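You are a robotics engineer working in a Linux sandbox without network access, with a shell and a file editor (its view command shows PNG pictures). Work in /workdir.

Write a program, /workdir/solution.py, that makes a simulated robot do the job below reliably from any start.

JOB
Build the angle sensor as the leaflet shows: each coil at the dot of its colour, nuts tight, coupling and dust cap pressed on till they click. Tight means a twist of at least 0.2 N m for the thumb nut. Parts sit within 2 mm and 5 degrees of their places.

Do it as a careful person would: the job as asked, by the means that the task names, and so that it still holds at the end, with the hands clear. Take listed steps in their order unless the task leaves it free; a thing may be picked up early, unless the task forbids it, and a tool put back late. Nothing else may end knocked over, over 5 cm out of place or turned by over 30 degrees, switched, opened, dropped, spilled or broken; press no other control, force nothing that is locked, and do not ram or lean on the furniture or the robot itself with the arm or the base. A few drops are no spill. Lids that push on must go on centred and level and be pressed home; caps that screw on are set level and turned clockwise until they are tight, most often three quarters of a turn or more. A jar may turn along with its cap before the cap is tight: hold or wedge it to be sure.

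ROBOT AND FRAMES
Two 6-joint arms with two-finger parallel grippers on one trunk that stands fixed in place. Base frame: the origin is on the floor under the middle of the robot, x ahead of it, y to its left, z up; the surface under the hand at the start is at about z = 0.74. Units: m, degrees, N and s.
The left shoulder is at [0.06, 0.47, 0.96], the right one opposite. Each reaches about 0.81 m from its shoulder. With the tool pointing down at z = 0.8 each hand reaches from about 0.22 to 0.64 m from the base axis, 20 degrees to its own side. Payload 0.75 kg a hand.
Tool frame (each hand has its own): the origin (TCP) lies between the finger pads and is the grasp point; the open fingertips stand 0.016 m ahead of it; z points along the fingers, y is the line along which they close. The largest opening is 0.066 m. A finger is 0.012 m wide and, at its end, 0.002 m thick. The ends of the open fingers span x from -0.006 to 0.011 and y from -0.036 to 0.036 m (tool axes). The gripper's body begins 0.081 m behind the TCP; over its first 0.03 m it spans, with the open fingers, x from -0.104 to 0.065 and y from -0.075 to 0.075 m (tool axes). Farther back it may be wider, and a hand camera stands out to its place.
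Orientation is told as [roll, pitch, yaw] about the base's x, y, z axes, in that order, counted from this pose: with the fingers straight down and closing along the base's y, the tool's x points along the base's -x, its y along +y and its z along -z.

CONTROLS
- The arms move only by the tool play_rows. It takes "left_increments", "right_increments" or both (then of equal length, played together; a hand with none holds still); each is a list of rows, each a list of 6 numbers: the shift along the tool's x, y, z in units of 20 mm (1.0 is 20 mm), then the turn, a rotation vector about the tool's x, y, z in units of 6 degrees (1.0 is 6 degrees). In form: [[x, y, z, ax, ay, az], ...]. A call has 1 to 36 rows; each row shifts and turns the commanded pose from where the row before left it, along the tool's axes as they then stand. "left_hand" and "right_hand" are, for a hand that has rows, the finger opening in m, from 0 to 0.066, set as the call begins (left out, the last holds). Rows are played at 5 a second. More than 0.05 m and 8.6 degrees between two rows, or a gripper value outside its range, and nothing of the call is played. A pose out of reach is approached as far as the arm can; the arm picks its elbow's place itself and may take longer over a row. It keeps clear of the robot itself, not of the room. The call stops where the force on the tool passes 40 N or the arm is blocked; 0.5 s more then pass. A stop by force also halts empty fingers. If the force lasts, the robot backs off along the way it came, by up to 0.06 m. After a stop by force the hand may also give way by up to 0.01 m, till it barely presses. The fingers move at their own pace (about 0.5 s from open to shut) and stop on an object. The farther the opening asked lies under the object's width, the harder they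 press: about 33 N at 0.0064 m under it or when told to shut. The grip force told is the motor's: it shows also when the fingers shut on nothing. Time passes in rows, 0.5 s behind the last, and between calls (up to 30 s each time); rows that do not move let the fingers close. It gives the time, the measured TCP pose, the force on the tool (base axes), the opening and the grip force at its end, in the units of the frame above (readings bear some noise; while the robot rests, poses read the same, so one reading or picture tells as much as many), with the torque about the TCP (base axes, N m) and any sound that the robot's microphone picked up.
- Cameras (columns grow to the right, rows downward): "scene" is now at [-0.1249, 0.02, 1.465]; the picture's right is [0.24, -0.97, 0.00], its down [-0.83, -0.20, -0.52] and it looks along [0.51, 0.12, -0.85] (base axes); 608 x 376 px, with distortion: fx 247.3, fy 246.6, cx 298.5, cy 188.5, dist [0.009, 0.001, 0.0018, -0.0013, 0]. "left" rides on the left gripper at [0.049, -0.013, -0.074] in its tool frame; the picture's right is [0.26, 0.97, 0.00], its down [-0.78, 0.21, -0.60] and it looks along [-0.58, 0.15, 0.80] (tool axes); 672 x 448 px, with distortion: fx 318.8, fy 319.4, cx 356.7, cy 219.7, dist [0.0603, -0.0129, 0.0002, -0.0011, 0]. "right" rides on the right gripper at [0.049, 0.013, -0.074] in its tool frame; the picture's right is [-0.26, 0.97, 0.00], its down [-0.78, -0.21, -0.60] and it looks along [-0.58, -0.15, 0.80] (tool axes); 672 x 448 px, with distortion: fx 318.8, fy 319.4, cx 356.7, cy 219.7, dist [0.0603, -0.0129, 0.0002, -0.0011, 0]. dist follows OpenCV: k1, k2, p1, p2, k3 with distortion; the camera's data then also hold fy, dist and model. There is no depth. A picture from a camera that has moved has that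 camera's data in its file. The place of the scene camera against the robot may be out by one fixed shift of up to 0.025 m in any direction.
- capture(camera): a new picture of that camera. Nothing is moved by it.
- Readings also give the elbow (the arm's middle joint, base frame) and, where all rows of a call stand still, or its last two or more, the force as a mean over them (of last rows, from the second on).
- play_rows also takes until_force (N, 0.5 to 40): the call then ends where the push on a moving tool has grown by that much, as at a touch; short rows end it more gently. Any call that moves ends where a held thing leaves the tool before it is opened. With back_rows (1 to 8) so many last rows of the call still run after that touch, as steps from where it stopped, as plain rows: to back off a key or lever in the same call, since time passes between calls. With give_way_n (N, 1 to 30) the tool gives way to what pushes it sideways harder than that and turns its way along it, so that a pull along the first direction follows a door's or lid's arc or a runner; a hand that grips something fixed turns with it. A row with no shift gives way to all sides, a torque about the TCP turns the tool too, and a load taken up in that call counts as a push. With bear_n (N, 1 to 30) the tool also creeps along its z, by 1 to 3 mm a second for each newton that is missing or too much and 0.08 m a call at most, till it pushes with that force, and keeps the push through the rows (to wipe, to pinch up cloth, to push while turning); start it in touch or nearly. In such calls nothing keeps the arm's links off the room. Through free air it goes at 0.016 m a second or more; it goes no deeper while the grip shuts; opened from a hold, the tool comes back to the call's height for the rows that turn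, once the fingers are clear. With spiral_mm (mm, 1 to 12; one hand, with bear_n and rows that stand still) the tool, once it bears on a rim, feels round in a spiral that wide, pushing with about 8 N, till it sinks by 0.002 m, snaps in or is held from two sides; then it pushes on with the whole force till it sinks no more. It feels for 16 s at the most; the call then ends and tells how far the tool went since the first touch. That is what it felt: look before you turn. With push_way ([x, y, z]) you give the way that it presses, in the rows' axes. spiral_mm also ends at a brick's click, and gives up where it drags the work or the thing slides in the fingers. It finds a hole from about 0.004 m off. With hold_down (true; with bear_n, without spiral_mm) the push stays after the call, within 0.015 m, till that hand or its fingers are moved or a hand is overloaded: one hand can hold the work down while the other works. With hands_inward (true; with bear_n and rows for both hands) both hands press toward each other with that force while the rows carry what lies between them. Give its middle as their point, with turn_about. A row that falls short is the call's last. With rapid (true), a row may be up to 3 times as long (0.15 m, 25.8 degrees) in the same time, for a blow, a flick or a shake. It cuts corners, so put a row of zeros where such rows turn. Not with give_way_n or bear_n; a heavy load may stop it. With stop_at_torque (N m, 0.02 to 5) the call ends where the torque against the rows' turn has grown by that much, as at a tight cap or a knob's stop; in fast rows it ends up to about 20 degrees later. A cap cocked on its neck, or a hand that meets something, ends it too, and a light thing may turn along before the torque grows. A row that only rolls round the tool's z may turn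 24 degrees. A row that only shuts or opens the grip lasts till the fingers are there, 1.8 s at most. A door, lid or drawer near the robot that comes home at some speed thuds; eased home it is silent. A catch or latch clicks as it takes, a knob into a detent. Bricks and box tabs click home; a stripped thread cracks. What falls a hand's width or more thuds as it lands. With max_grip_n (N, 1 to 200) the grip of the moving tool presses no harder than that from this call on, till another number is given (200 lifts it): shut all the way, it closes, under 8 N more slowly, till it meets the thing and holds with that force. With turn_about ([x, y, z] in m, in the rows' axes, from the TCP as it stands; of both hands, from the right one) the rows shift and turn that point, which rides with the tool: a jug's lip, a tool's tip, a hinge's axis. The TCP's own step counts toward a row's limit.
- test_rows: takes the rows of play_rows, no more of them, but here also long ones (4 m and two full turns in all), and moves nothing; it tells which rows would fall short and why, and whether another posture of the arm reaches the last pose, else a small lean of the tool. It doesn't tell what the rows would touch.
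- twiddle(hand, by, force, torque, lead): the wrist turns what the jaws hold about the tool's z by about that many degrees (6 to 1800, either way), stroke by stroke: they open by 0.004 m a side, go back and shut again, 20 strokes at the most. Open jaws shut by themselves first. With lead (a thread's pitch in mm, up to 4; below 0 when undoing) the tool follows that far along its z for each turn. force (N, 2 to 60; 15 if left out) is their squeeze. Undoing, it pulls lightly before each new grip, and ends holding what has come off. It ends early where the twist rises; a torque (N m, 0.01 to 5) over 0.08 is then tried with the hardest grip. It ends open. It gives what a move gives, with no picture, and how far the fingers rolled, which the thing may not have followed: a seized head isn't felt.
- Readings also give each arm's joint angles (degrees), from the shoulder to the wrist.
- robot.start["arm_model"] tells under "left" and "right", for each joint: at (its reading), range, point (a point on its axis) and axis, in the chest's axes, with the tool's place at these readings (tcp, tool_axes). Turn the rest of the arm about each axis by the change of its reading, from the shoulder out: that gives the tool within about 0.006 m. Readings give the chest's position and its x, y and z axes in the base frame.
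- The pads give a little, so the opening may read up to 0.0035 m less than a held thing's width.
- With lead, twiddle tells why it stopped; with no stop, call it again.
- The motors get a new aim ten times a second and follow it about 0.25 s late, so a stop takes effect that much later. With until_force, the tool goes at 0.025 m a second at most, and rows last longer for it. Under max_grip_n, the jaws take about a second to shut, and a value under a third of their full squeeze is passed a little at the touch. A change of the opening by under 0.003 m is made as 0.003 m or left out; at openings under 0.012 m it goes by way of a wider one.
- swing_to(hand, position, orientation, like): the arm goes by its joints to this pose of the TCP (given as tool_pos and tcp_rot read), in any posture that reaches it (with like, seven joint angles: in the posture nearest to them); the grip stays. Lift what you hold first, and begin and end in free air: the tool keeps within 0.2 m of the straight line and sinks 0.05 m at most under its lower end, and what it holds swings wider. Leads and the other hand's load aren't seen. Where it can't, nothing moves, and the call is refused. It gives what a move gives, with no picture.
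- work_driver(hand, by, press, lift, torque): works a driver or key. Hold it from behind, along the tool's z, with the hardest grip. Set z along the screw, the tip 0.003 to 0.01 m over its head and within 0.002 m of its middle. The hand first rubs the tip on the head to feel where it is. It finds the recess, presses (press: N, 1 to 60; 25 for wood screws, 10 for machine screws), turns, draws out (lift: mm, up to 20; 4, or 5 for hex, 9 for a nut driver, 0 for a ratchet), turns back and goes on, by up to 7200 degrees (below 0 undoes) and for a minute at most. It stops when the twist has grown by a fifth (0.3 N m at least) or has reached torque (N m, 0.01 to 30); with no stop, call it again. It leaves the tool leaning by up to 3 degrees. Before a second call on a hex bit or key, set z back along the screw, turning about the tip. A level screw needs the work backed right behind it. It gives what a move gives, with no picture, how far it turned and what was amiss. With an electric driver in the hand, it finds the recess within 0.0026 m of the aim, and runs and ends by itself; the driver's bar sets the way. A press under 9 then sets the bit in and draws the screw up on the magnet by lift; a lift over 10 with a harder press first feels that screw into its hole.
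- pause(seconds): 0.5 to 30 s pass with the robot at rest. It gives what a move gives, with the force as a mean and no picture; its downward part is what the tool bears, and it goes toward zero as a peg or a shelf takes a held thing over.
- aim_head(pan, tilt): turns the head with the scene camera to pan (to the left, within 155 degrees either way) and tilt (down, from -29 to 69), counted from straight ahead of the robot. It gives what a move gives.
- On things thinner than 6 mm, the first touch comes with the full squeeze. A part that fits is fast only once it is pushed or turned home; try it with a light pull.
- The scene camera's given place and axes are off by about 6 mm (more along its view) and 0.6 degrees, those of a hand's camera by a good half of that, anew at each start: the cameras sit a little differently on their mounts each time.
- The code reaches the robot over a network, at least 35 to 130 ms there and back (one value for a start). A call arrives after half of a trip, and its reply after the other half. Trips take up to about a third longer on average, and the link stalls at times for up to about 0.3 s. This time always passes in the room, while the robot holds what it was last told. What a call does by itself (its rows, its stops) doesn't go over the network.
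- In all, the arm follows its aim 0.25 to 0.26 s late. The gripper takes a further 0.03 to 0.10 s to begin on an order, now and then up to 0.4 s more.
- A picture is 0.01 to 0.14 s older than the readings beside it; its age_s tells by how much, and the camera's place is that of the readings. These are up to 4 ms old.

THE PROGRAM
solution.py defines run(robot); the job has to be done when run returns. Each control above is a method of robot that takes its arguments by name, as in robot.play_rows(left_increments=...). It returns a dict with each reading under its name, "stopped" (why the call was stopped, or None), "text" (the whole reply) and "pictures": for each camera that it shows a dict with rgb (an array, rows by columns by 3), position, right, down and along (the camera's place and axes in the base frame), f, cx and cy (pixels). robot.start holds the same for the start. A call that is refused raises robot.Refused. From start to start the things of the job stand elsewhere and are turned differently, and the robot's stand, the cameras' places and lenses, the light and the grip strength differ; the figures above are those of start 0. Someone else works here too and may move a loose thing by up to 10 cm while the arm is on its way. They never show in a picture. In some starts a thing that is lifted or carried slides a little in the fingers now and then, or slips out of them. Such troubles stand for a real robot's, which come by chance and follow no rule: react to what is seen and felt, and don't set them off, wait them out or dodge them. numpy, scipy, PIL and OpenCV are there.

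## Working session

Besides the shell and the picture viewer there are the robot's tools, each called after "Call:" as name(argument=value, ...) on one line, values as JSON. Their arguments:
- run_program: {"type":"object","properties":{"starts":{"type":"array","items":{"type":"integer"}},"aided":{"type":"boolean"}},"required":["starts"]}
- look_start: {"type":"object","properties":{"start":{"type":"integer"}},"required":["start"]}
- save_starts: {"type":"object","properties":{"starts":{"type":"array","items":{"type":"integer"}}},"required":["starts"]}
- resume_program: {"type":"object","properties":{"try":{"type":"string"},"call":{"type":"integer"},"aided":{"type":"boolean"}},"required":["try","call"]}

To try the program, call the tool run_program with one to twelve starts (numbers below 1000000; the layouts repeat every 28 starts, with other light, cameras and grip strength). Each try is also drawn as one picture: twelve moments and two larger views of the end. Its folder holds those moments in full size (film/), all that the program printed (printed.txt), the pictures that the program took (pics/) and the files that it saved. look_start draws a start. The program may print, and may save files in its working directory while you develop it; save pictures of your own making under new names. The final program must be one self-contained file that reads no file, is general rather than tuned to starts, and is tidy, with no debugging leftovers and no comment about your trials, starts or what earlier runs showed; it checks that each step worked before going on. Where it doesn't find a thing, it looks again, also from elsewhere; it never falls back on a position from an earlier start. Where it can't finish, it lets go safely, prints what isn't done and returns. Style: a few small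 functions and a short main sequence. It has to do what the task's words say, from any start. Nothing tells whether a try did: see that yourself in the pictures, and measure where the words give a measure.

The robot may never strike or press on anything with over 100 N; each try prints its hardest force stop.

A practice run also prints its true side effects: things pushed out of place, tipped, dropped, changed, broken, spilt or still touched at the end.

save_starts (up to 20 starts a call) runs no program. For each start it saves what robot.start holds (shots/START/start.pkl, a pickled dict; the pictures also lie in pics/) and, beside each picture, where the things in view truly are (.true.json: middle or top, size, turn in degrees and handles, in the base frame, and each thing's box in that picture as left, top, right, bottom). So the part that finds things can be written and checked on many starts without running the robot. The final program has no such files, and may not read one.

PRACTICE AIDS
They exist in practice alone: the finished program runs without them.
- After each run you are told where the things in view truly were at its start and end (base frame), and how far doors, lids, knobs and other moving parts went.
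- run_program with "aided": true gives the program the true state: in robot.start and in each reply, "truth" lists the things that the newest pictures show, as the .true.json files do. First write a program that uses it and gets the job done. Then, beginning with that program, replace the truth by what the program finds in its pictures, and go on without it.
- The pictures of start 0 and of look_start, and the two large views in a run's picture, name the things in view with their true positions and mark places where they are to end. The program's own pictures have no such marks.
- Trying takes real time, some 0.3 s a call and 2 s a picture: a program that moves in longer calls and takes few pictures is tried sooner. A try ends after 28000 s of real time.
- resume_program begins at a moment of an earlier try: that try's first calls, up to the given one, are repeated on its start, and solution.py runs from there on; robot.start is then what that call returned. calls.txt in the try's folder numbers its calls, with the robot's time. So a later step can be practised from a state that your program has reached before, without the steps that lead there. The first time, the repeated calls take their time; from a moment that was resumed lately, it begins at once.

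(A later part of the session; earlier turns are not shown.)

```bash
cd /workdir; python3 -c "
import json,glob,collections
for s in range(30):
    seen={}
    for c in ['scene','left','right']:
        d=json.load(open(f'shots/{s}/pics/000_{c}.true.json'))
        for t in d['things']:
            seen[(t['name'],tuple(t['centre']))]=t
    print('---',s,len(seen), set(k[0] for k in seen)-{'ball bearing','coil','end plate','magnet shaft','round circuit board','spacer','thumb nut'})
    for k,t in sorted(seen.items()):
        if t['tilt']!=0 or k[0] in('end plate','magnet shaft','round circuit board'): print('   ',t['name'],t['centre'],'yaw',t['yaw'],'tilt',t['tilt'],t['foot_top_z'])
"
```

```text
--- 0 16 set()
    end plate [0.491, -0.318, 0.751] yaw 96.0 tilt 0 [0.74, 0.762]
    magnet shaft [0.578, 0.025, 0.779] yaw -77.0 tilt 0 [0.74, 0.819]
    round circuit board [0.302, -0.296, 0.763] yaw -155.0 tilt 0 [0.75, 0.776]
--- 1 16 set()
    end plate [0.517, -0.258, 0.751] yaw -91.0 tilt 0 [0.74, 0.762]
    magnet shaft [0.437, 0.312, 0.759] yaw 94.0 tilt 90 [0.732, 0.785]
    round circuit board [0.325, -0.333, 0.763] yaw -150.0 tilt 0 [0.75, 0.776]
--- 2 16 set()
    coil [0.45, 0.333, 0.752] yaw -90.0 tilt 90 [0.737, 0.766]
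    end plate [0.55, -0.262, 0.751] yaw -169.0 tilt 0 [0.74, 0.762]
    magnet shaft [0.722, 0.37, 0.779] yaw 130.0 tilt 0 [0.74, 0.819]
    round circuit board [0.332, -0.315, 0.76] yaw 32.0 tilt 6 [0.737, 0.784]
--- 3 16 set()
    coil [0.466, 0.144, 0.756] yaw -130.0 tilt 18 [0.738, 0.773]
    end plate [0.687, -0.304, 0.751] yaw -38.0 tilt 0 [0.74, 0.762]
    magnet shaft [0.554, 0.159, 0.779] yaw -173.0 tilt 0 [0.74, 0.819]
    round circuit board [0.45, -0.41, 0.753] yaw -71.0 tilt 0 [0.74, 0.766]
--- 4 16 set()
    end plate [0.614, -0.248, 0.751] yaw -164.0 tilt 0 [0.74, 0.762]
    magnet shaft [0.39, 0.223, 0.779] yaw 5.0 tilt 0 [0.74, 0.819]
    round circuit board [0.411, -0.239, 0.759] yaw 172.0 tilt 5 [0.739, 0.778]
--- 5 16 set()
    coil [0.324, 0.392, 0.756] yaw 172.0 tilt 20 [0.739, 0.773]
    coil [0.356, 0.194, 0.756] yaw -93.0 tilt 17 [0.74, 0.772]
    end plate [0.528, -0.279, 0.751] yaw -9.0 tilt 0 [0.74, 0.762]
    magnet shaft [0.652, 0.357, 0.779] yaw 143.0 tilt 0 [0.74, 0.819]
    round circuit board [0.302, -0.295, 0.762] yaw 104.0 tilt 8 [0.738, 0.787]
--- 6 16 set()
    coil [0.43, 0.231, 0.752] yaw 0.0 tilt 90 [0.737, 0.766]
    end plate [0.616, -0.218, 0.751] yaw 7.0 tilt 0 [0.74, 0.762]
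    magnet shaft [0.569, 0.277, 0.759] yaw -172.0 tilt 90 [0.732, 0.785]
    round circuit board [0.38, -0.185, 0.763] yaw -88.0 tilt 0 [0.75, 0.776]
--- 7 16 set()
    coil [0.353, 0.127, 0.756] yaw 117.0 tilt 21 [0.738, 0.774]
    end plate [0.655, -0.306, 0.751] yaw -89.0 tilt 0 [0.74, 0.762]
    magnet shaft [0.319, 0.247, 0.779] yaw -87.0 tilt 0 [0.74, 0.819]
    round circuit board [0.455, -0.439, 0.759] yaw 48.0 tilt 5 [0.738, 0.78]
--- 8 16 set()
    coil [0.381, 0.385, 0.756] yaw 75.0 tilt 22 [0.738, 0.775]
    end plate [0.501, -0.163, 0.751] yaw -72.0 tilt 0 [0.74, 0.762]
    magnet shaft [0.486, 0.43, 0.779] yaw 95.0 tilt 0 [0.74, 0.819]
    round circuit board [0.311, -0.223, 0.763] yaw -171.0 tilt 0 [0.75, 0.776]
--- 9 16 set()
    coil [0.31, 0.193, 0.756] yaw -41.0 tilt 17 [0.738, 0.773]
    end plate [0.44, -0.274, 0.751] yaw -4.0 tilt 0 [0.74, 0.762]
    magnet shaft [0.356, 0.229, 0.759] yaw 166.0 tilt 90 [0.732, 0.785]
    round circuit board [0.239, -0.219, 0.763] yaw -163.0 tilt 0 [0.75, 0.776]
--- 10 16 set()
    end plate [0.591, -0.181, 0.751] yaw -78.0 tilt 0 [0.74, 0.762]
    magnet shaft [0.405, 0.509, 0.779] yaw 4.0 tilt 0 [0.74, 0.819]
    round circuit board [0.355, -0.193, 0.761] yaw 109.0 tilt 8 [0.736, 0.786]
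--- 11 16 set()
    end plate [0.554, -0.274, 0.751] yaw 93.0 tilt 0 [0.74, 0.762]
    magnet shaft [0.261, 0.212, 0.779] yaw 34.0 tilt 0 [0.74, 0.819]
    round circuit board [0.277, -0.177, 0.763] yaw -55.0 tilt 0 [0.75, 0.776]
--- 12 16 set()
    end plate [0.576, -0.334, 0.751] yaw 80.0 tilt 0 [0.74, 0.762]
    magnet shaft [0.635, 0.13, 0.779] yaw 143.0 tilt 0 [0.74, 0.819]
    round circuit board [0.401, -0.27, 0.763] yaw -174.0 tilt 0 [0.75, 0.776]
--- 13 16 set()
    end plate [0.641, -0.255, 0.751] yaw 96.0 tilt 0 [0.74, 0.762]
    magnet shaft [0.353, 0.323, 0.779] yaw 56.0 tilt 0 [0.74, 0.819]
    round circuit board [0.457, -0.296, 0.763] yaw 173.0 tilt 0 [0.75, 0.776]
--- 14 16 set()
    coil [0.485, 0.348, 0.756] yaw 24.0 tilt 18 [0.739, 0.773]
    coil [0.498, 0.417, 0.752] yaw -99.0 tilt 90 [0.737, 0.766]
    end plate [0.631, -0.283, 0.751] yaw 34.0 tilt 0 [0.74, 0.762]
    magnet shaft [0.708, 0.268, 0.779] yaw -80.0 tilt 0 [0.74, 0.819]
    round circuit board [0.377, -0.154, 0.762] yaw 60.0 tilt 8 [0.736, 0.788]
--- 15 16 set()
    coil [0.446, 0.438, 0.752] yaw 98.0 tilt 90 [0.735, 0.769]
    end plate [0.545, -0.198, 0.751] yaw -175.0 tilt 0 [0.74, 0.762]
    magnet shaft [0.524, 0.338, 0.779] yaw -75.0 tilt 0 [0.74, 0.819]
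    round circuit board [0.372, -0.164, 0.763] yaw 99.0 tilt 0 [0.75, 0.776]
    spacer [0.396, 0.286, 0.746] yaw -170.0 tilt 90 [0.737, 0.756]
--- 16 16 set()
    coil [0.353, 0.248, 0.757] yaw 18.0 tilt 23 [0.739, 0.774]
    end plate [0.685, -0.288, 0.751] yaw -174.0 tilt 0 [0.74, 0.762]
    magnet shaft [0.579, 0.387, 0.779] yaw 24.0 tilt 0 [0.74, 0.819]
    round circuit board [0.491, -0.377, 0.753] yaw 71.0 tilt 0 [0.74, 0.766]
--- 17 16 set()
    coil [0.253, 0.238, 0.756] yaw 107.0 tilt 21 [0.739, 0.774]
    coil [0.395, 0.325, 0.752] yaw 84.0 tilt 90 [0.737, 0.766]
    end plate [0.53, -0.269, 0.751] yaw 106.0 tilt 0 [0.74, 0.762]
    magnet shaft [0.469, 0.421, 0.779] yaw -5.0 tilt 0 [0.74, 0.819]
    round circuit board [0.322, -0.241, 0.763] yaw 138.0 tilt 0 [0.75, 0.776]
--- 18 16 set()
    coil [0.409, 0.392, 0.756] yaw 73.0 tilt 21 [0.739, 0.774]
    end plate [0.59, -0.314, 0.751] yaw 106.0 tilt 0 [0.74, 0.762]
    magnet shaft [0.329, 0.171, 0.779] yaw -114.0 tilt 0 [0.74, 0.819]
    round circuit board [0.358, -0.335, 0.759] yaw -79.0 tilt 5 [0.739, 0.779]
--- 19 16 set()
    end plate [0.696, -0.127, 0.751] yaw -104.0 tilt 0 [0.74, 0.762]
    magnet shaft [0.58, 0.519, 0.779] yaw -88.0 tilt 0 [0.74, 0.819]
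    round circuit board [0.406, -0.223, 0.763] yaw -165.0 tilt 0 [0.75, 0.776]
--- 20 16 set()
    coil [0.249, 0.234, 0.756] yaw 26.0 tilt 16 [0.739, 0.773]
    coil [0.301, 0.194, 0.756] yaw -150.0 tilt 17 [0.739, 0.773]
    end plate [0.523, -0.315, 0.751] yaw -80.0 tilt 0 [0.74, 0.762]
    magnet shaft [0.484, 0.429, 0.779] yaw 39.0 tilt 0 [0.74, 0.819]
    round circuit board [0.301, -0.244, 0.763] yaw 146.0 tilt 0 [0.75, 0.776]
--- 21 16 set()
    end plate [0.609, -0.19, 0.751] yaw 31.0 tilt 0 [0.74, 0.762]
    magnet shaft [0.534, 0.48, 0.779] yaw 2.0 tilt 0 [0.74, 0.819]
    round circuit board [0.337, -0.295, 0.759] yaw 161.0 tilt 5 [0.738, 0.779]
    spacer [0.329, 0.229, 0.746] yaw 171.0 tilt 90 [0.737, 0.756]
    spacer [0.402, 0.329, 0.746] yaw 90.0 tilt 90 [0.737, 0.756]
--- 22 16 set()
    coil [0.407, 0.458, 0.752] yaw 174.0 tilt 90 [0.737, 0.766]
    coil [0.435, 0.309, 0.756] yaw -74.0 tilt 19 [0.739, 0.773]
    end plate [0.646, -0.191, 0.751] yaw -170.0 tilt 0 [0.74, 0.762]
    magnet shaft [0.51, 0.27, 0.779] yaw 10.0 tilt 0 [0.74, 0.819]
    round circuit board [0.367, -0.236, 0.764] yaw 4.0 tilt 9 [0.739, 0.788]
    thumb nut [0.396, 0.247, 0.747] yaw -71.0 tilt 4 [0.739, 0.756]
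--- 23 16 set()
    coil [0.499, 0.324, 0.752] yaw 85.0 tilt 90 [0.736, 0.768]
    end plate [0.685, -0.29, 0.751] yaw -37.0 tilt 0 [0.74, 0.762]
    magnet shaft [0.451, 0.185, 0.779] yaw 52.0 tilt 0 [0.74, 0.819]
    round circuit board [0.39, -0.286, 0.763] yaw 110.0 tilt 0 [0.75, 0.776]
    spacer [0.669, 0.303, 0.746] yaw 93.0 tilt 90 [0.737, 0.756]
--- 24 16 set()
    coil [0.25, 0.207, 0.756] yaw -32.0 tilt 17 [0.739, 0.773]
    end plate [0.613, -0.24, 0.751] yaw -50.0 tilt 0 [0.74, 0.762]
    magnet shaft [0.259, 0.084, 0.779] yaw 77.0 tilt 0 [0.74, 0.819]
    round circuit board [0.347, -0.315, 0.76] yaw 105.0 tilt 6 [0.738, 0.782]
--- 25 16 set()
    end plate [0.515, -0.163, 0.751] yaw 0.0 tilt 0 [0.74, 0.762]
    magnet shaft [0.397, 0.347, 0.779] yaw 108.0 tilt 0 [0.74, 0.819]
    round circuit board [0.317, -0.216, 0.763] yaw -49.0 tilt 0 [0.75, 0.776]
--- 26 16 set()
    coil [0.357, 0.303, 0.756] yaw 54.0 tilt 22 [0.739, 0.774]
    coil [0.433, 0.297, 0.756] yaw -22.0 tilt 21 [0.739, 0.774]
    end plate [0.627, -0.081, 0.751] yaw -88.0 tilt 0 [0.74, 0.762]
    magnet shaft [0.486, 0.365, 0.779] yaw 51.0 tilt 0 [0.74, 0.819]
    round circuit board [0.434, -0.14, 0.763] yaw -175.0 tilt 0 [0.75, 0.776]
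--- 27 16 set()
    end plate [0.596, -0.331, 0.751] yaw 178.0 tilt 0 [0.74, 0.762]
    magnet shaft [0.542, 0.469, 0.779] yaw -24.0 tilt 0 [0.74, 0.819]
    round circuit board [0.389, -0.282, 0.763] yaw 42.0 tilt 0 [0.75, 0.776]
--- 28 16 set()
    end plate [0.491, -0.318, 0.751] yaw 96.0 tilt 0 [0.74, 0.762]
    magnet shaft [0.578, 0.025, 0.779] yaw -77.0 tilt 0 [0.74, 0.819]
    round circuit board [0.302, -0.295, 0.763] yaw -155.0 tilt 0 [0.75, 0.776]
--- 29 16 set()
    end plate [0.517, -0.258, 0.751] yaw -91.0 tilt 0 [0.74, 0.762]
    magnet shaft [0.437, 0.312, 0.759] yaw 94.0 tilt 90 [0.732, 0.785]
    round circuit board [0.325, -0.333, 0.763] yaw -150.0 tilt 0 [0.75, 0.776]
```

```bash
cd /workdir; cat > solution.py <<'EOF'
import numpy as np, time, os
from scipy.spatial.transform import Rotation as Rot
R0=np.diag([-1.,1,-1])
def rmat(rpy): return Rot.from_euler('xyz',rpy,degrees=True).as_matrix()@R0
def run(robot):
    print(os.getcwd(), os.listdir('.'))
    print([a for a in dir(robot) if not a.startswith('_')])
    s=robot.start
    print(s.keys())
    if 'truth' in s: print(s['truth'])
    def sw(h,p,o):
        t=time.time()
        try:
            r=robot.swing_to(hand=h,position=p,orientation=o)
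            print(h,p,o,'->',r['text'], time.time()-t)
        except robot.Refused as e:
            print('refused',h,p,o,e)
    def cap(c):
        t=time.time()
        r=robot.capture(camera=c)
        print('cap',r.keys(),time.time()-t)
    sw('left',[0.3,0.4,1.0],[0,0,0])
    sw('right',[0.3,-0.4,1.0],[0,0,0])
    robot.aim_head(pan=0,tilt=50)
    cap('scene')
    for p,o in [([0.5,-0.08,0.92],[0,-35,10]),([0.58,-0.08,0.92],[0,-35,10]),([0.6,0.0,0.95],[0,-35,10]),([0.6,-0.15,0.95],[0,-35,10]),([0.6,-0.15,0.87],[0,-35,10]),([0.6,0.0,0.87],[0,-35,10]),
                ([0.4,0.0,0.9],[0,0,0]),([0.4,0.0,0.9],[0,30,0])]:
        sw('right',p,o); cap('right')
EOF
```

```text
(no output)
```

Call:
run_program(starts=[0], aided=true)

```text
start 0: the program ran to its end; ended at 12 s after 20 calls; force stops 0; side effects: none; picture: runs/004_start0/film.png
truly, at the start (base frame, m): coil middle [0.328, 0.26, 0.759], turned 67.0 degrees; coil middle [0.262, 0.366, 0.753], turned -124.0 degrees; coil middle [0.266, 0.177, 0.759], turned -90.0 degrees; coil middle [0.418, 0.148, 0.753], turned 80.0 degrees; coil middle [0.247, 0.225, 0.753], turned 107.0 degrees; coil middle [0.317, 0.411, 0.753], turned -1.0 degrees; ball bearing middle [0.517, -0.137, 0.745], turned -89.0 degrees; ball bearing middle [0.573, -0.11, 0.745], turned 113.0 degrees; magnet shaft middle [0.578, 0.025, 0.779], turned -77.0 degrees; spacer middle [0.544, 0.114, 0.759], turned -112.0 degrees; spacer middle [0.472, -0.169, 0.759], turned 136.0 degrees; spacer middle [0.612, 0.326, 0.759], turned 155.0 degrees; round circuit board middle [0.302, -0.296, 0.763], turned -155.0 degrees; end plate middle [0.491, -0.318, 0.751], turned 96.0 degrees; thumb nut middle [0.273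, 0.082, 0.747], turned -62.0 degrees; thumb nut middle [0.241, 0.006, 0.747], turned -85.0 degrees
truly, at the end (base frame, m): coil middle [0.328, 0.26, 0.759], turned 67.0 degrees; coil middle [0.262, 0.366, 0.753], turned -124.0 degrees; coil middle [0.266, 0.177, 0.759], turned -90.0 degrees; coil middle [0.418, 0.148, 0.753], turned 80.0 degrees; coil middle [0.247, 0.225, 0.753], turned 107.0 degrees; coil middle [0.317, 0.411, 0.753], turned -1.0 degrees; ball bearing middle [0.517, -0.137, 0.745], turned -89.0 degrees; ball bearing middle [0.573, -0.11, 0.745], turned 113.0 degrees; magnet shaft middle [0.578, 0.025, 0.779], turned -77.0 degrees; spacer middle [0.544, 0.114, 0.759], turned -112.0 degrees; spacer middle [0.472, -0.169, 0.759], turned 136.0 degrees; spacer middle [0.612, 0.326, 0.759], turned 155.0 degrees; round circuit board middle [0.302, -0.296, 0.763], turned -155.0 degrees; end plate middle [0.491, -0.318, 0.751], turned 96.0 degrees; thumb nut middle [0.273, 0.082, 0.747], turned -62.0 degrees; thumb nut middle [0.241, 0.006, 0.747], turned -85.0 degrees
8]
right_ft_force: [10.7, 7.6, -0.6]
right_wrist_torque: [-0.03, 0.09, -0.07]
right_width: 0.066
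right_gripper_force: 0.0
right_joint angles: [34.7, 38.9, 0.0, 63.1, -18.6, 49.7, 33.7]
right_elbow: [0.2531, -0.336, 1.1561]
chest position: [0.0, 0.0001, 0.9601]
chest axes: [[1.0, 0.0, 0.0], [0.0, 1.0, 0.0], [0.0, 0.0, 1.0]]
head pan, tilt: [0.0, 50.1] 0.6275815963745117
cap dict_keys(['stopped', 'text', 'taken', 'truth', 'pictures']) 0.7428746223449707
right [0.6, -0.15, 0.87] [0, -35, 10] -> clock: 9.7
left_tool_pos: [0.2999, 0.3999, 0.996]
left_tcp_rot: [0.4, 1.0, 0.0]
left_ft_force: [5.6, -1.9, 1.5]
left_wrist_torque: [-0.01, 0.08, -0.01]
left_width: 0.066
left_gripper_force: 0.1
left_joint angles: [16.3, -18.5, 0.0, 121.5, -0.1, 78.1, 16.3]
left_elbow: [0.0231, 0.481, 1.2629]
right_tool_pos: [0.5995, -0.1536, 0.8632]
right_tcp_rot: [-0.7, -34.2, 10.1]
right_ft_force: [1.9, 0.7, 2.3]
right_wrist_torque: [-0.12, 0.06, 0.07]
right_width: 0.066
right_gripper_force: 0.1
right_joint angles: [34.9, 42.1, 0.0, 70.3, -23.1, 38.6, 39.4]
right_elbow: [0.2609, -0.3302, 1.143]
chest position: [0.0, 0.0001, 0.9601]
chest axes: [[1.0, 0.0, 0.0], [0.0, 1.0, 0.0], [0.0, 0.0, 1.0]]
head pan, tilt: [0.0, 50.1] 0.6585683822631836
cap dict_keys(['stopped', 'text', 'taken', 'truth', 'pictures']) 0.904008150100708
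refused right [0.6, 0.0, 0.87] [0, -35, 10] it found no way there; nothing moved
cap dict_keys(['stopped', 'text', 'taken', 'truth', 'pictures']) 0.6486165523529053
right [0.4, 0.0, 0.9] [0, 0, 0] -> clock: 11.7
left_tool_pos: [0.2999, 0.3999, 0.996]
left_tcp_rot: [0.4, 1.0, 0.0]
left_ft_force: [4.8, -1.0, 2.6]
left_wrist_torque: [-0.03, 0.12, -0.03]
left_width: 0.066
left_gripper_force: 0.1
left_joint angles: [16.3, -18.5, 0.0, 121.5, -0.1, 78.1, 16.3]
left_elbow: [0.0231, 0.481, 1.2629]
right_tool_pos: [0.398, -0.0038, 0.8883]
right_tcp_rot: [-1.5, 0.9, 0.2]
right_ft_force: [-8.9, -14.1, -2.2]
right_wrist_torque: [-0.04, -0.08, 0.07]
right_width: 0.066
right_gripper_force: 0.0
right_joint angles: [54.1, 56.2, 0.0, 31.8, -0.1, 93.8, 53.8]
right_elbow: [0.2261, -0.2411, 1.0769]
chest position: [0.0, 0.0001, 0.9601]
chest axes: [[1.0, 0.0, 0.0], [0.0, 1.0, 0.0], [0.0, 0.0, 1.0]]
head pan, tilt: [0.0, 50.1] 1.1043288707733154
cap dict_keys(['stopped', 'text', 'taken', 'truth', 'pictures']) 0.7273685932159424
refused right [0.4, 0.0, 0.9] [0, 30, 0] it found no way there; nothing moved
cap dict_keys(['stopped', 'text', 'taken', 'truth', 'pictures']) 0.6652898788452148
```

```bash
cd /workdir; ls -R runs/004_start0; head -c 3500 runs/004_start0/printed.txt; cat runs/004_start0/calls.txt; grep -n refused runs/004_start0/printed.txt
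```

```text
runs/004_start0:
calls.txt
film
film.png
pics
printed.txt
solution.py

runs/004_start0/film:
00_0s.png
01_0s.png
02_5s.png
03_5s.png
04_5s.png
05_5s.png
06_10s.png
07_10s.png
08_10s.png
09_10s.png
10_12s.png
11_12s.png

runs/004_start0/pics:
000_left.json
000_left.png
000_right.json
000_right.png
000_scene.json
000_scene.png
004_scene.json
004_scene.png
006_right.json
006_right.png
008_right.json
008_right.png
010_right.json
010_right.png
012_right.json
012_right.png
015_right.json
015_right.png
017_right.json
017_right.png
019_right.json
019_right.png
021_right.json
021_right.png
/workdir/runs/004_start0 ['.link', 'solution.py', 'printed.txt', 'pics']
['Refused', 'start']
dict_keys(['stopped', 'text', 'clock', 'left_tool_pos', 'left_tcp_rot', 'left_ft_force', 'left_wrist_torque', 'left_width', 'left_gripper_force', 'left_joint angles', 'left_elbow', 'right_tool_pos', 'right_tcp_rot', 'right_ft_force', 'right_wrist_torque', 'right_width', 'right_gripper_force', 'right_joint angles', 'right_elbow', 'chest position', 'chest axes', 'head pan, tilt', 'truth', 'pictures', 'arm_model'])
[{'name': 'coil', 'centre': [0.328, 0.26, 0.759], 'size': [0.024, 0.024, 0.026], 'yaw': 67.0, 'tilt': 0, 'foot_top_z': [0.746, 0.772]}, {'name': 'coil', 'centre': [0.262, 0.366, 0.753], 'size': [0.024, 0.024, 0.026], 'yaw': -124.0, 'tilt': 0, 'foot_top_z': [0.74, 0.766]}, {'name': 'coil', 'centre': [0.266, 0.177, 0.759], 'size': [0.024, 0.024, 0.026], 'yaw': -90.0, 'tilt': 0, 'foot_top_z': [0.746, 0.772]}, {'name': 'coil', 'centre': [0.418, 0.148, 0.753], 'size': [0.024, 0.024, 0.026], 'yaw': 80.0, 'tilt': 0, 'foot_top_z': [0.74, 0.766]}, {'name': 'coil', 'centre': [0.247, 0.225, 0.753], 'size': [0.024, 0.024, 0.026], 'yaw': 107.0, 'tilt': 0, 'foot_top_z': [0.74, 0.766]}, {'name':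 'coil', 'centre': [0.317, 0.411, 0.753], 'size': [0.024, 0.024, 0.026], 'yaw': -1.0, 'tilt': 0, 'foot_top_z': [0.74, 0.766]}, {'name': 'ball bearing', 'centre': [0.517, -0.137, 0.745], 'size': [0.032, 0.032, 0.01], 'yaw': -89.0, 'tilt': 0, 'foot_top_z': [0.74, 0.75]}, {'name': 'ball bearing', 'centre': [0.573, -0.11, 0.745], 'size': [0.032, 0.032, 0.01], 'yaw': 113.0, 'tilt': 0, 'foot_top_z': [0.74, 0.75]}, {'name': 'magnet shaft', 'centre': [0.578, 0.025, 0.779], 'size': [0.038, 0.038, 0.079], 'yaw': -77.0, 'tilt': 0, 'foot_top_z': [0.74, 0.819]}, {'name': 'spacer', 'centre': [0.544, 0.114, 0.759], 'size': [0.014, 0.014, 0.038], 'yaw': -112.0, 'tilt': 0, 'foot_top_z': [0.74, 0.778]}, {'name': 'spacer', 'centre': [0.472, -0.169, 0.759], 'size': [0.014, 0.014, 0.038], 'yaw': 136.0, 'tilt': 0, 'foot_top_z': [0.74, 0.778]}, {'name': 'spacer', 'centre': [0.612, 0.326, 0.759], 'size': [0.014, 0.014, 0.038], 'yaw': 155.0, 'tilt': 0, 'foot_top_z': [0.74, 0.778]}, {'name': 'round circuit board', 'centre': [0.302, -0.296, 0.763], 'size': [0.136, 0.136, 0.026], 'yaw': -155.0, 'tilt': 0, 'foot_top_z': [0.75, 0.776]}, {'name': 'end plate', 'centre': [0.491, -0.318, 0.751], 'size': [0.14, 0.14, 0.022], 'yaw': 96.0, 'tilt': 0, 'foot_top_z': [0.74, 0.762]}, {'name': 'thumb nut', 'centre': [0.273, 0.082, 0.747], 'size': [0.026, 0.026, 0.014], 'yaw': -62.0, 'tilt': 0, 'foot_top_z': [0.74, 0.754]}, {'name': 'thumb nut', 'centre': [0.241, 0.006, 0.747], 'size': [0.026, 0.026, 0.014], 'yaw': -85.0, 'tilt': 0, 'foot_top_z': [0.74, 0.754]}]
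left [0.3, 0.4, 1.0] [0, 0, 0] -> clock: 1.7
left_tool_pos: [0.3002, 0.3995, 0.9966]
left_tcp_rot: [0.3, 1.1, 0.1]
left_ft_force: [5.1, -2.1, 2.1]
left_wrist_torque: [0.09, 0.08, 0.06]
left_width: 0.066
left_gripper_force: 0.1
left_joint angles: [16.3, -18.3, 0.0, 121.3, 0.1, 78.3, 16.3]
left_elbow: [0.024, 0.481, 1.2639]
right_tool_pos: [0.3274, -0.1294, 0.9986]
right_tcp_rot: [-1.0, 0.9, 0.4]
right_ft_force: [1.0, 2.4, 0.5]
right_wrist_torque: [-0.08, 0.0, 0.0]
right_width: 0.066
right_gripper_force: 0.0
right_joint angles: [51.8, 16.0, 0.0, 80.5, 0.1, 85.0, 51.4]
right_elbow: [0.1461, -0.3599, 1.2321]
chest position: [0.0, 0.0001, 0.9601]
chest axes: [[1.0, 0.0, 0.0], [0.0, 1.0, 0.0], [0.0, 0.0, 1.0]]
head pan, tilt: [13.7, 58.5] 1.05618047711 1.7 s swing_to
2 3.2 s swing_to
3 4.5 s aim_head
4 4.5 s capture
5 6.3 s swing_to
6 6.3 s capture
7 7.6 s swing_to
8 7.6 s capture
9 7.7 s capture
10 8.7 s swing_to
11 8.7 s capture
12 9.7 s swing_to
13 9.8 s capture
14 9.9 s capture
15 11.7 s swing_to
16 11.8 s capture
17 11.9 s capture
88:refused right [0.6, 0.0, 0.95] [0, -35, 10] it found no way there; nothing moved
132:refused right [0.6, 0.0, 0.87] [0, -35, 10] it found no way there; nothing moved
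155:refused right [0.4, 0.0, 0.9] [0, 30, 0] it found no way there; nothing moved
```

View /workdir/runs/004_start0/pics/004_scene.png

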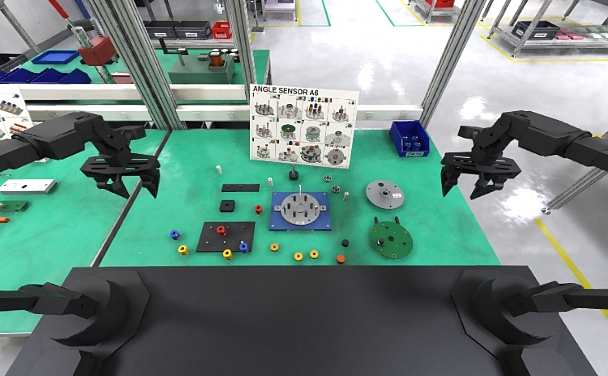

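```bash
cd /workdir; python3 -c "
import cv2,numpy as np
ims=[cv2.imread(f'runs/004_start0/pics/{s:03d}_right.png')[::-1,::-1] for s in (6,8,12,15)]
cv2.imwrite('v/a.png',np.vstack([np.hstack(ims[i:i+2]) for i in (0,2)]))
"
```

```text
(no output)
```

View /workdir/v/a.png

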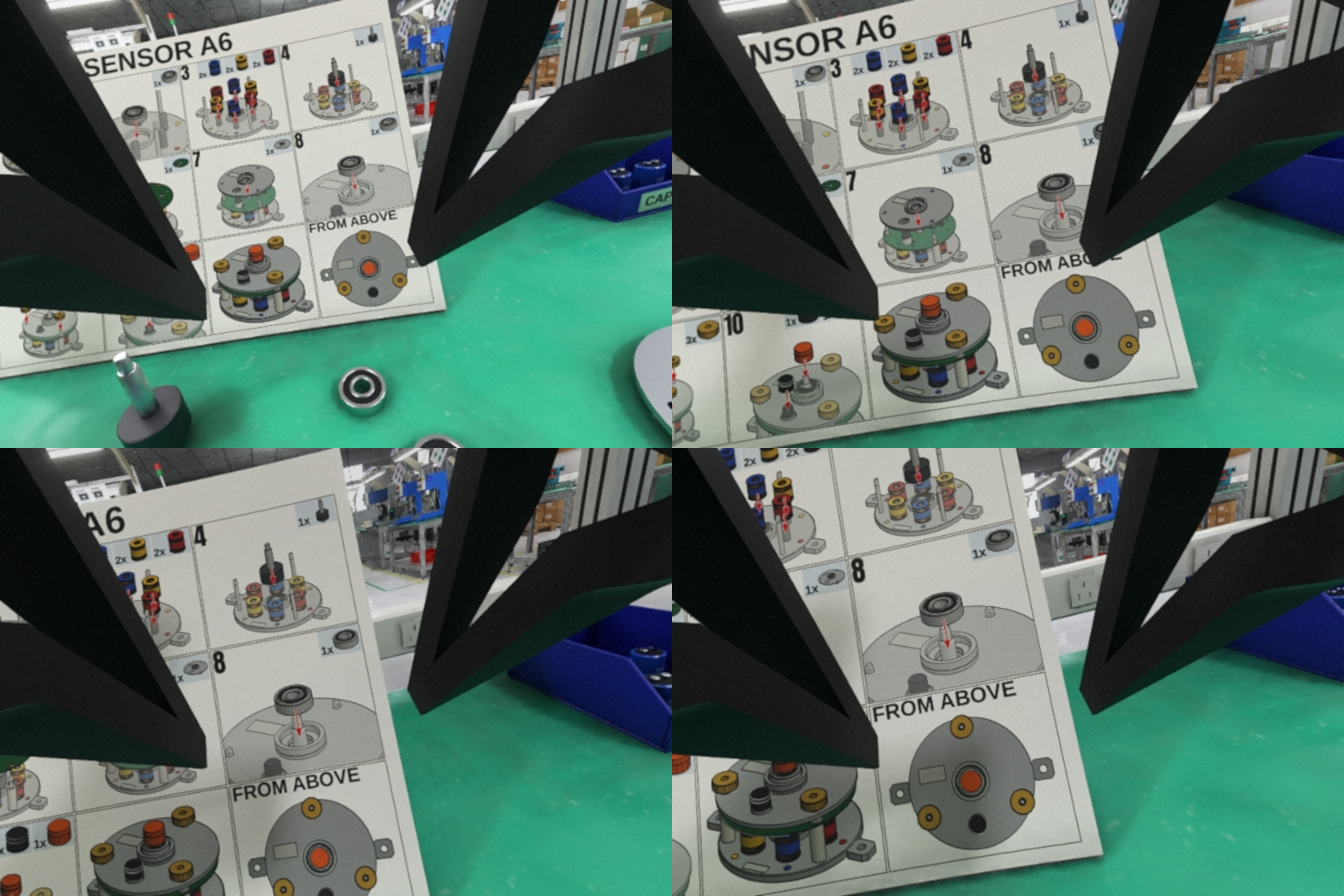

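View /workdir/runs/004_start0/pics/019_right.png

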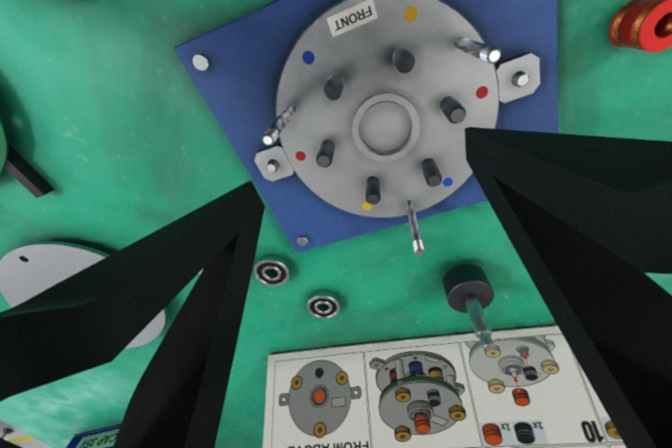

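```bash
cd /workdir; cat > solution.py <<'EOF'
import numpy as np, time, os
def run(robot):
    def sw(h,p,o):
        try:
            r=robot.swing_to(hand=h,position=p,orientation=o)
            print(h,p,o,'->',r[h+'_tool_pos'],r[h+'_tcp_rot'],r[h+'_joint angles'],r[h+'_ft_force'])
            r=robot.capture(camera=h)
        except robot.Refused as e:
            print('refused',h,p,o,e)
    sw('right',[0.3,-0.4,1.0],[0,0,0])
    for p,o in [([0.58,0.12,0.95],[0,-35,-10]),([0.63,0.12,0.97],[0,-35,-10]),([0.62,0.12,0.90],[0,-35,-10]),([0.63,0.06,0.97],[0,-45,-10]),([0.61,0.1,0.85],[0,-45,-10]),
                ([0.45,0.15,0.95],[0,0,0]),([0.4,0.2,0.85],[0,0,0]),([0.3,0.25,0.85],[0,0,0]),([0.55,0.15,0.86],[0,0,0]),([0.32,0.1,0.85],[0,0,0]),([0.35,0.4,0.9],[0,0,0])]:
        sw('left',p,o)
    for p,o in [([0.35,-0.3,0.86],[0,0,0]),([0.52,-0.3,0.86],[0,0,0]),([0.3,-0.08,0.83],[0,0,0]),([0.3,-0.3,0.83],[0,-25,0]),([0.47,-0.3,0.82],[0,-25,0]),([0.38,0.0,0.87],[0,-20,20])]:
        sw('right',p,o)
EOF
```

```text
(no output)
```

Call:
run_program(starts=[0])

```text
start 0: the program ran to its end; ended at 29 s after 36 calls; force stops 0; side effects: none; picture: runs/005_start0/film.png
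truly, at the start (base frame, m): coil middle [0.328, 0.26, 0.759], turned 67.0 degrees; coil middle [0.262, 0.366, 0.753], turned -124.0 degrees; coil middle [0.266, 0.177, 0.759], turned -90.0 degrees; coil middle [0.418, 0.148, 0.753], turned 80.0 degrees; coil middle [0.247, 0.225, 0.753], turned 107.0 degrees; coil middle [0.317, 0.411, 0.753], turned -1.0 degrees; ball bearing middle [0.517, -0.137, 0.745], turned -89.0 degrees; ball bearing middle [0.573, -0.11, 0.745], turned 113.0 degrees; magnet shaft middle [0.578, 0.025, 0.779], turned -77.0 degrees; spacer middle [0.544, 0.114, 0.759], turned -112.0 degrees; spacer middle [0.472, -0.169, 0.759], turned 136.0 degrees; spacer middle [0.612, 0.326, 0.759], turned 155.0 degrees; round circuit board middle [0.302, -0.296, 0.763], turned -155.0 degrees; end plate middle [0.491, -0.318, 0.751], turned 96.0 degrees; thumb nut middle [0.273, 0.082, 0.747], turned -62.0 degrees; thumb nut middle [0.241, 0.006, 0.747], turned -85.0 degrees
truly, at the end (base frame, m): coil middle [0.328, 0.26, 0.759], turned 67.0 degrees; coil middle [0.262, 0.366, 0.753], turned -124.0 degrees; coil middle [0.266, 0.177, 0.759], turned -90.0 degrees; coil middle [0.418, 0.148, 0.753], turned 80.0 degrees; coil middle [0.247, 0.225, 0.753], turned 107.0 degrees; coil middle [0.317, 0.411, 0.753], turned -1.0 degrees; ball bearing middle [0.517, -0.137, 0.745], turned -89.0 degrees; ball bearing middle [0.573, -0.11, 0.745], turned 113.0 degrees; magnet shaft middle [0.578, 0.025, 0.779], turned -77.0 degrees; spacer middle [0.544, 0.114, 0.759], turned -112.0 degrees; spacer middle [0.472, -0.169, 0.759], turned 136.0 degrees; spacer middle [0.612, 0.326, 0.759], turned 155.0 degrees; round circuit board middle [0.302, -0.296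, 0.763], turned -155.0 degrees; end plate middle [0.491, -0.318, 0.751], turned 96.0 degrees; thumb nut middle [0.273, 0.082, 0.747], turned -62.0 degrees; thumb nut middle [0.241, 0.006, 0.747], turned -85.0 degrees
.3987, 0.9961] [-0.1, 0.8, -0.1] [16.4, -18.5, 0.0, 121.5, 0.2, 77.8, 16.5] [4.4, 2.7, 1.5]
left [0.58, 0.12, 0.95] [0, -35, -10] -> [0.5757, 0.124, 0.936] [0.7, -33.0, -9.7] [39.0, 37.6, 0.0, 63.6, -20.7, 51.5, 38.4] [-9.1, 6.9, -0.7]
left [0.63, 0.12, 0.97] [0, -35, -10] -> [0.6266, 0.1207, 0.9549] [0.8, -33.4, -10.0] [36.0, 49.3, 0.0, 38.5, -16.5, 62.9, 29.8] [-12.9, 9.5, -2.1]
left [0.62, 0.12, 0.9] [0, -35, -10] -> [0.6188, 0.1242, 0.8785] [1.1, -32.8, -10.2] [36.2, 49.4, 0.0, 52.9, -19.5, 49.8, 35.2] [10.8, -6.9, -1.6]
left [0.63, 0.06, 0.97] [0, -45, -10] -> [0.6276, 0.0608, 0.9532] [1.2, -43.3, -11.1] [41.8, 55.6, 0.0, 31.0, -25.8, 57.9, 38.0] [-12.7, 10.7, -1.3]
left [0.61, 0.1, 0.85] [0, -45, -10] -> [0.6035, 0.1016, 0.8218] [2.0, -42.7, -11.7] [40.4, 50.7, 0.0, 66.1, -41.9, 32.2, 59.4] [9.6, -8.6, -3.5]
left [0.45, 0.15, 0.95] [0, 0, 0] -> [0.446, 0.1508, 0.9286] [1.7, 1.9, 0.0] [39.6, 33.2, 0.0, 66.4, -0.1, 82.9, 39.5] [2.2, -2.4, -3.2]
left [0.4, 0.2, 0.85] [0, 0, 0] -> [0.3957, 0.2012, 0.8365] [1.3, 1.5, 0.0] [38.7, 26.5, 0.0, 97.1, 0.0, 58.4, 38.6] [5.6, -5.6, -2.4]
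left [0.3, 0.25, 0.85] [0, 0, 0] -> [0.2993, 0.2531, 0.8426] [0.9, 1.0, -0.1] [42.2, 9.5, 0.0, 123.4, 0.0, 48.6, 42.1] [4.3, -2.8, -2.2]
left [0.55, 0.15, 0.86] [0, 0, 0] -> [0.5451, 0.1511, 0.8485] [0.9, 1.3, 0.1] [33.3, 58.3, 0.0, 35.2, 0.0, 88.1, 33.4] [-14.2, 9.4, 0.2]
left [0.32, 0.1, 0.85] [0, 0, 0] -> [0.3192, 0.1043, 0.836] [1.6, 1.1, -0.2] [54.7, 29.4, 0.0, 92.0, 0.0, 60.5, 54.4] [5.3, -6.6, -2.9]
left [0.35, 0.4, 0.9] [0, 0, 0] -> [0.349, 0.3992, 0.8937] [0.3, 1.3, 0.2] [13.7, -1.2, 0.0, 125.2, 0.1, 57.4, 13.8] [5.9, -1.3, -0.3]
right [0.35, -0.3, 0.86] [0, 0, 0] -> [0.3443, -0.3044, 0.8554] [-0.5, 1.0, 0.2] [30.1, 8.5, 0.0, 121.6, 0.1, 51.1, 29.8] [-4.2, -2.7, 0.8]
right [0.52, -0.3, 0.86] [0, 0, 0] -> [0.513, -0.3016, 0.8504] [-0.3, 1.2, -0.2] [20.4, 33.6, 0.0, 81.3, 0.1, 66.4, 20.4] [-8.8, -2.7, 0.2]
right [0.3, -0.08, 0.83] [0, 0, 0] -> [0.2976, -0.0839, 0.8157] [-1.4, 0.9, 0.4] [58.4, 32.1, 0.0, 91.7, 0.1, 57.8, 57.9] [4.6, 7.6, -2.4]
right [0.3, -0.3, 0.83] [0, -25, 0] -> [0.2981, -0.3004, 0.8248] [-0.9, -24.2, 0.2] [47.8, 1.7, 0.0, 145.1, -48.3, 24.7, 90.6] [3.2, 4.0, -1.6]
right [0.47, -0.3, 0.82] [0, -25, 0] -> [0.4622, -0.3034, 0.8131] [-0.9, -23.8, 0.4] [27.7, 20.9, 0.0, 117.1, -29.4, 23.9, 52.6] [-5.7, -2.3, 1.8]
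right [0.38, 0.0, 0.87] [0, -20, 20] -> [0.3762, -0.0054, 0.8585] [-1.0, -19.1, 20.3] [60.3, 38.5, 0.0, 73.0, -15.7, 55.3, 47.6] [-5.8, -8.5, 0.8]
```

```bash
cd /workdir; cat > mont.py <<'EOF'
import cv2,numpy as np,sys,glob
def mont(files,cols=2,out='v/a.png',flip=False,scale=1.0,label=True):
    ims=[]
    for f in files:
        i=cv2.imread(f) if isinstance(f,str) else f
        if flip: i=i[::-1,::-1].copy()
        if scale!=1: i=cv2.resize(i,None,fx=scale,fy=scale,interpolation=cv2.INTER_AREA if scale<1 else cv2.INTER_CUBIC)
        if label and isinstance(f,str): cv2.putText(i,f.split('/')[-1][:-4],(3,14),0,0.5,(0,255,255),1)
        ims.append(i)
    h=max(i.shape[0] for i in ims); w=max(i.shape[1] for i in ims)
    ims=[np.pad(i,((0,h-i.shape[0]),(0,w-i.shape[1]),(0,0))) for i in ims]
    while len(ims)%cols: ims.append(np.zeros_like(ims[0]))
    cv2.imwrite(out,np.vstack([np.hstack(ims[i:i+cols]) for i in range(0,len(ims),cols)]))
EOF
python3 -c "
from mont import *
fs=sorted(glob.glob('runs/005_start0/pics/*.png'))[3:]
print(fs)
mont(fs[1:5],2,'v/a.png',True)
mont(fs[5:11],2,'v/b.png',True)
mont(fs[11:17],2,'v/c.png',True)
"
```

```text
['runs/005_start0/pics/002_right.png', 'runs/005_start0/pics/004_left.png', 'runs/005_start0/pics/006_left.png', 'runs/005_start0/pics/009_left.png', 'runs/005_start0/pics/011_left.png', 'runs/005_start0/pics/013_left.png', 'runs/005_start0/pics/015_left.png', 'runs/005_start0/pics/018_left.png', 'runs/005_start0/pics/020_left.png', 'runs/005_start0/pics/022_left.png', 'runs/005_start0/pics/025_left.png', 'runs/005_start0/pics/027_left.png', 'runs/005_start0/pics/029_right.png', 'runs/005_start0/pics/031_right.png', 'runs/005_start0/pics/034_right.png', 'runs/005_start0/pics/036_right.png', 'runs/005_start0/pics/038_right.png',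 'runs/005_start0/pics/040_right.png']
```

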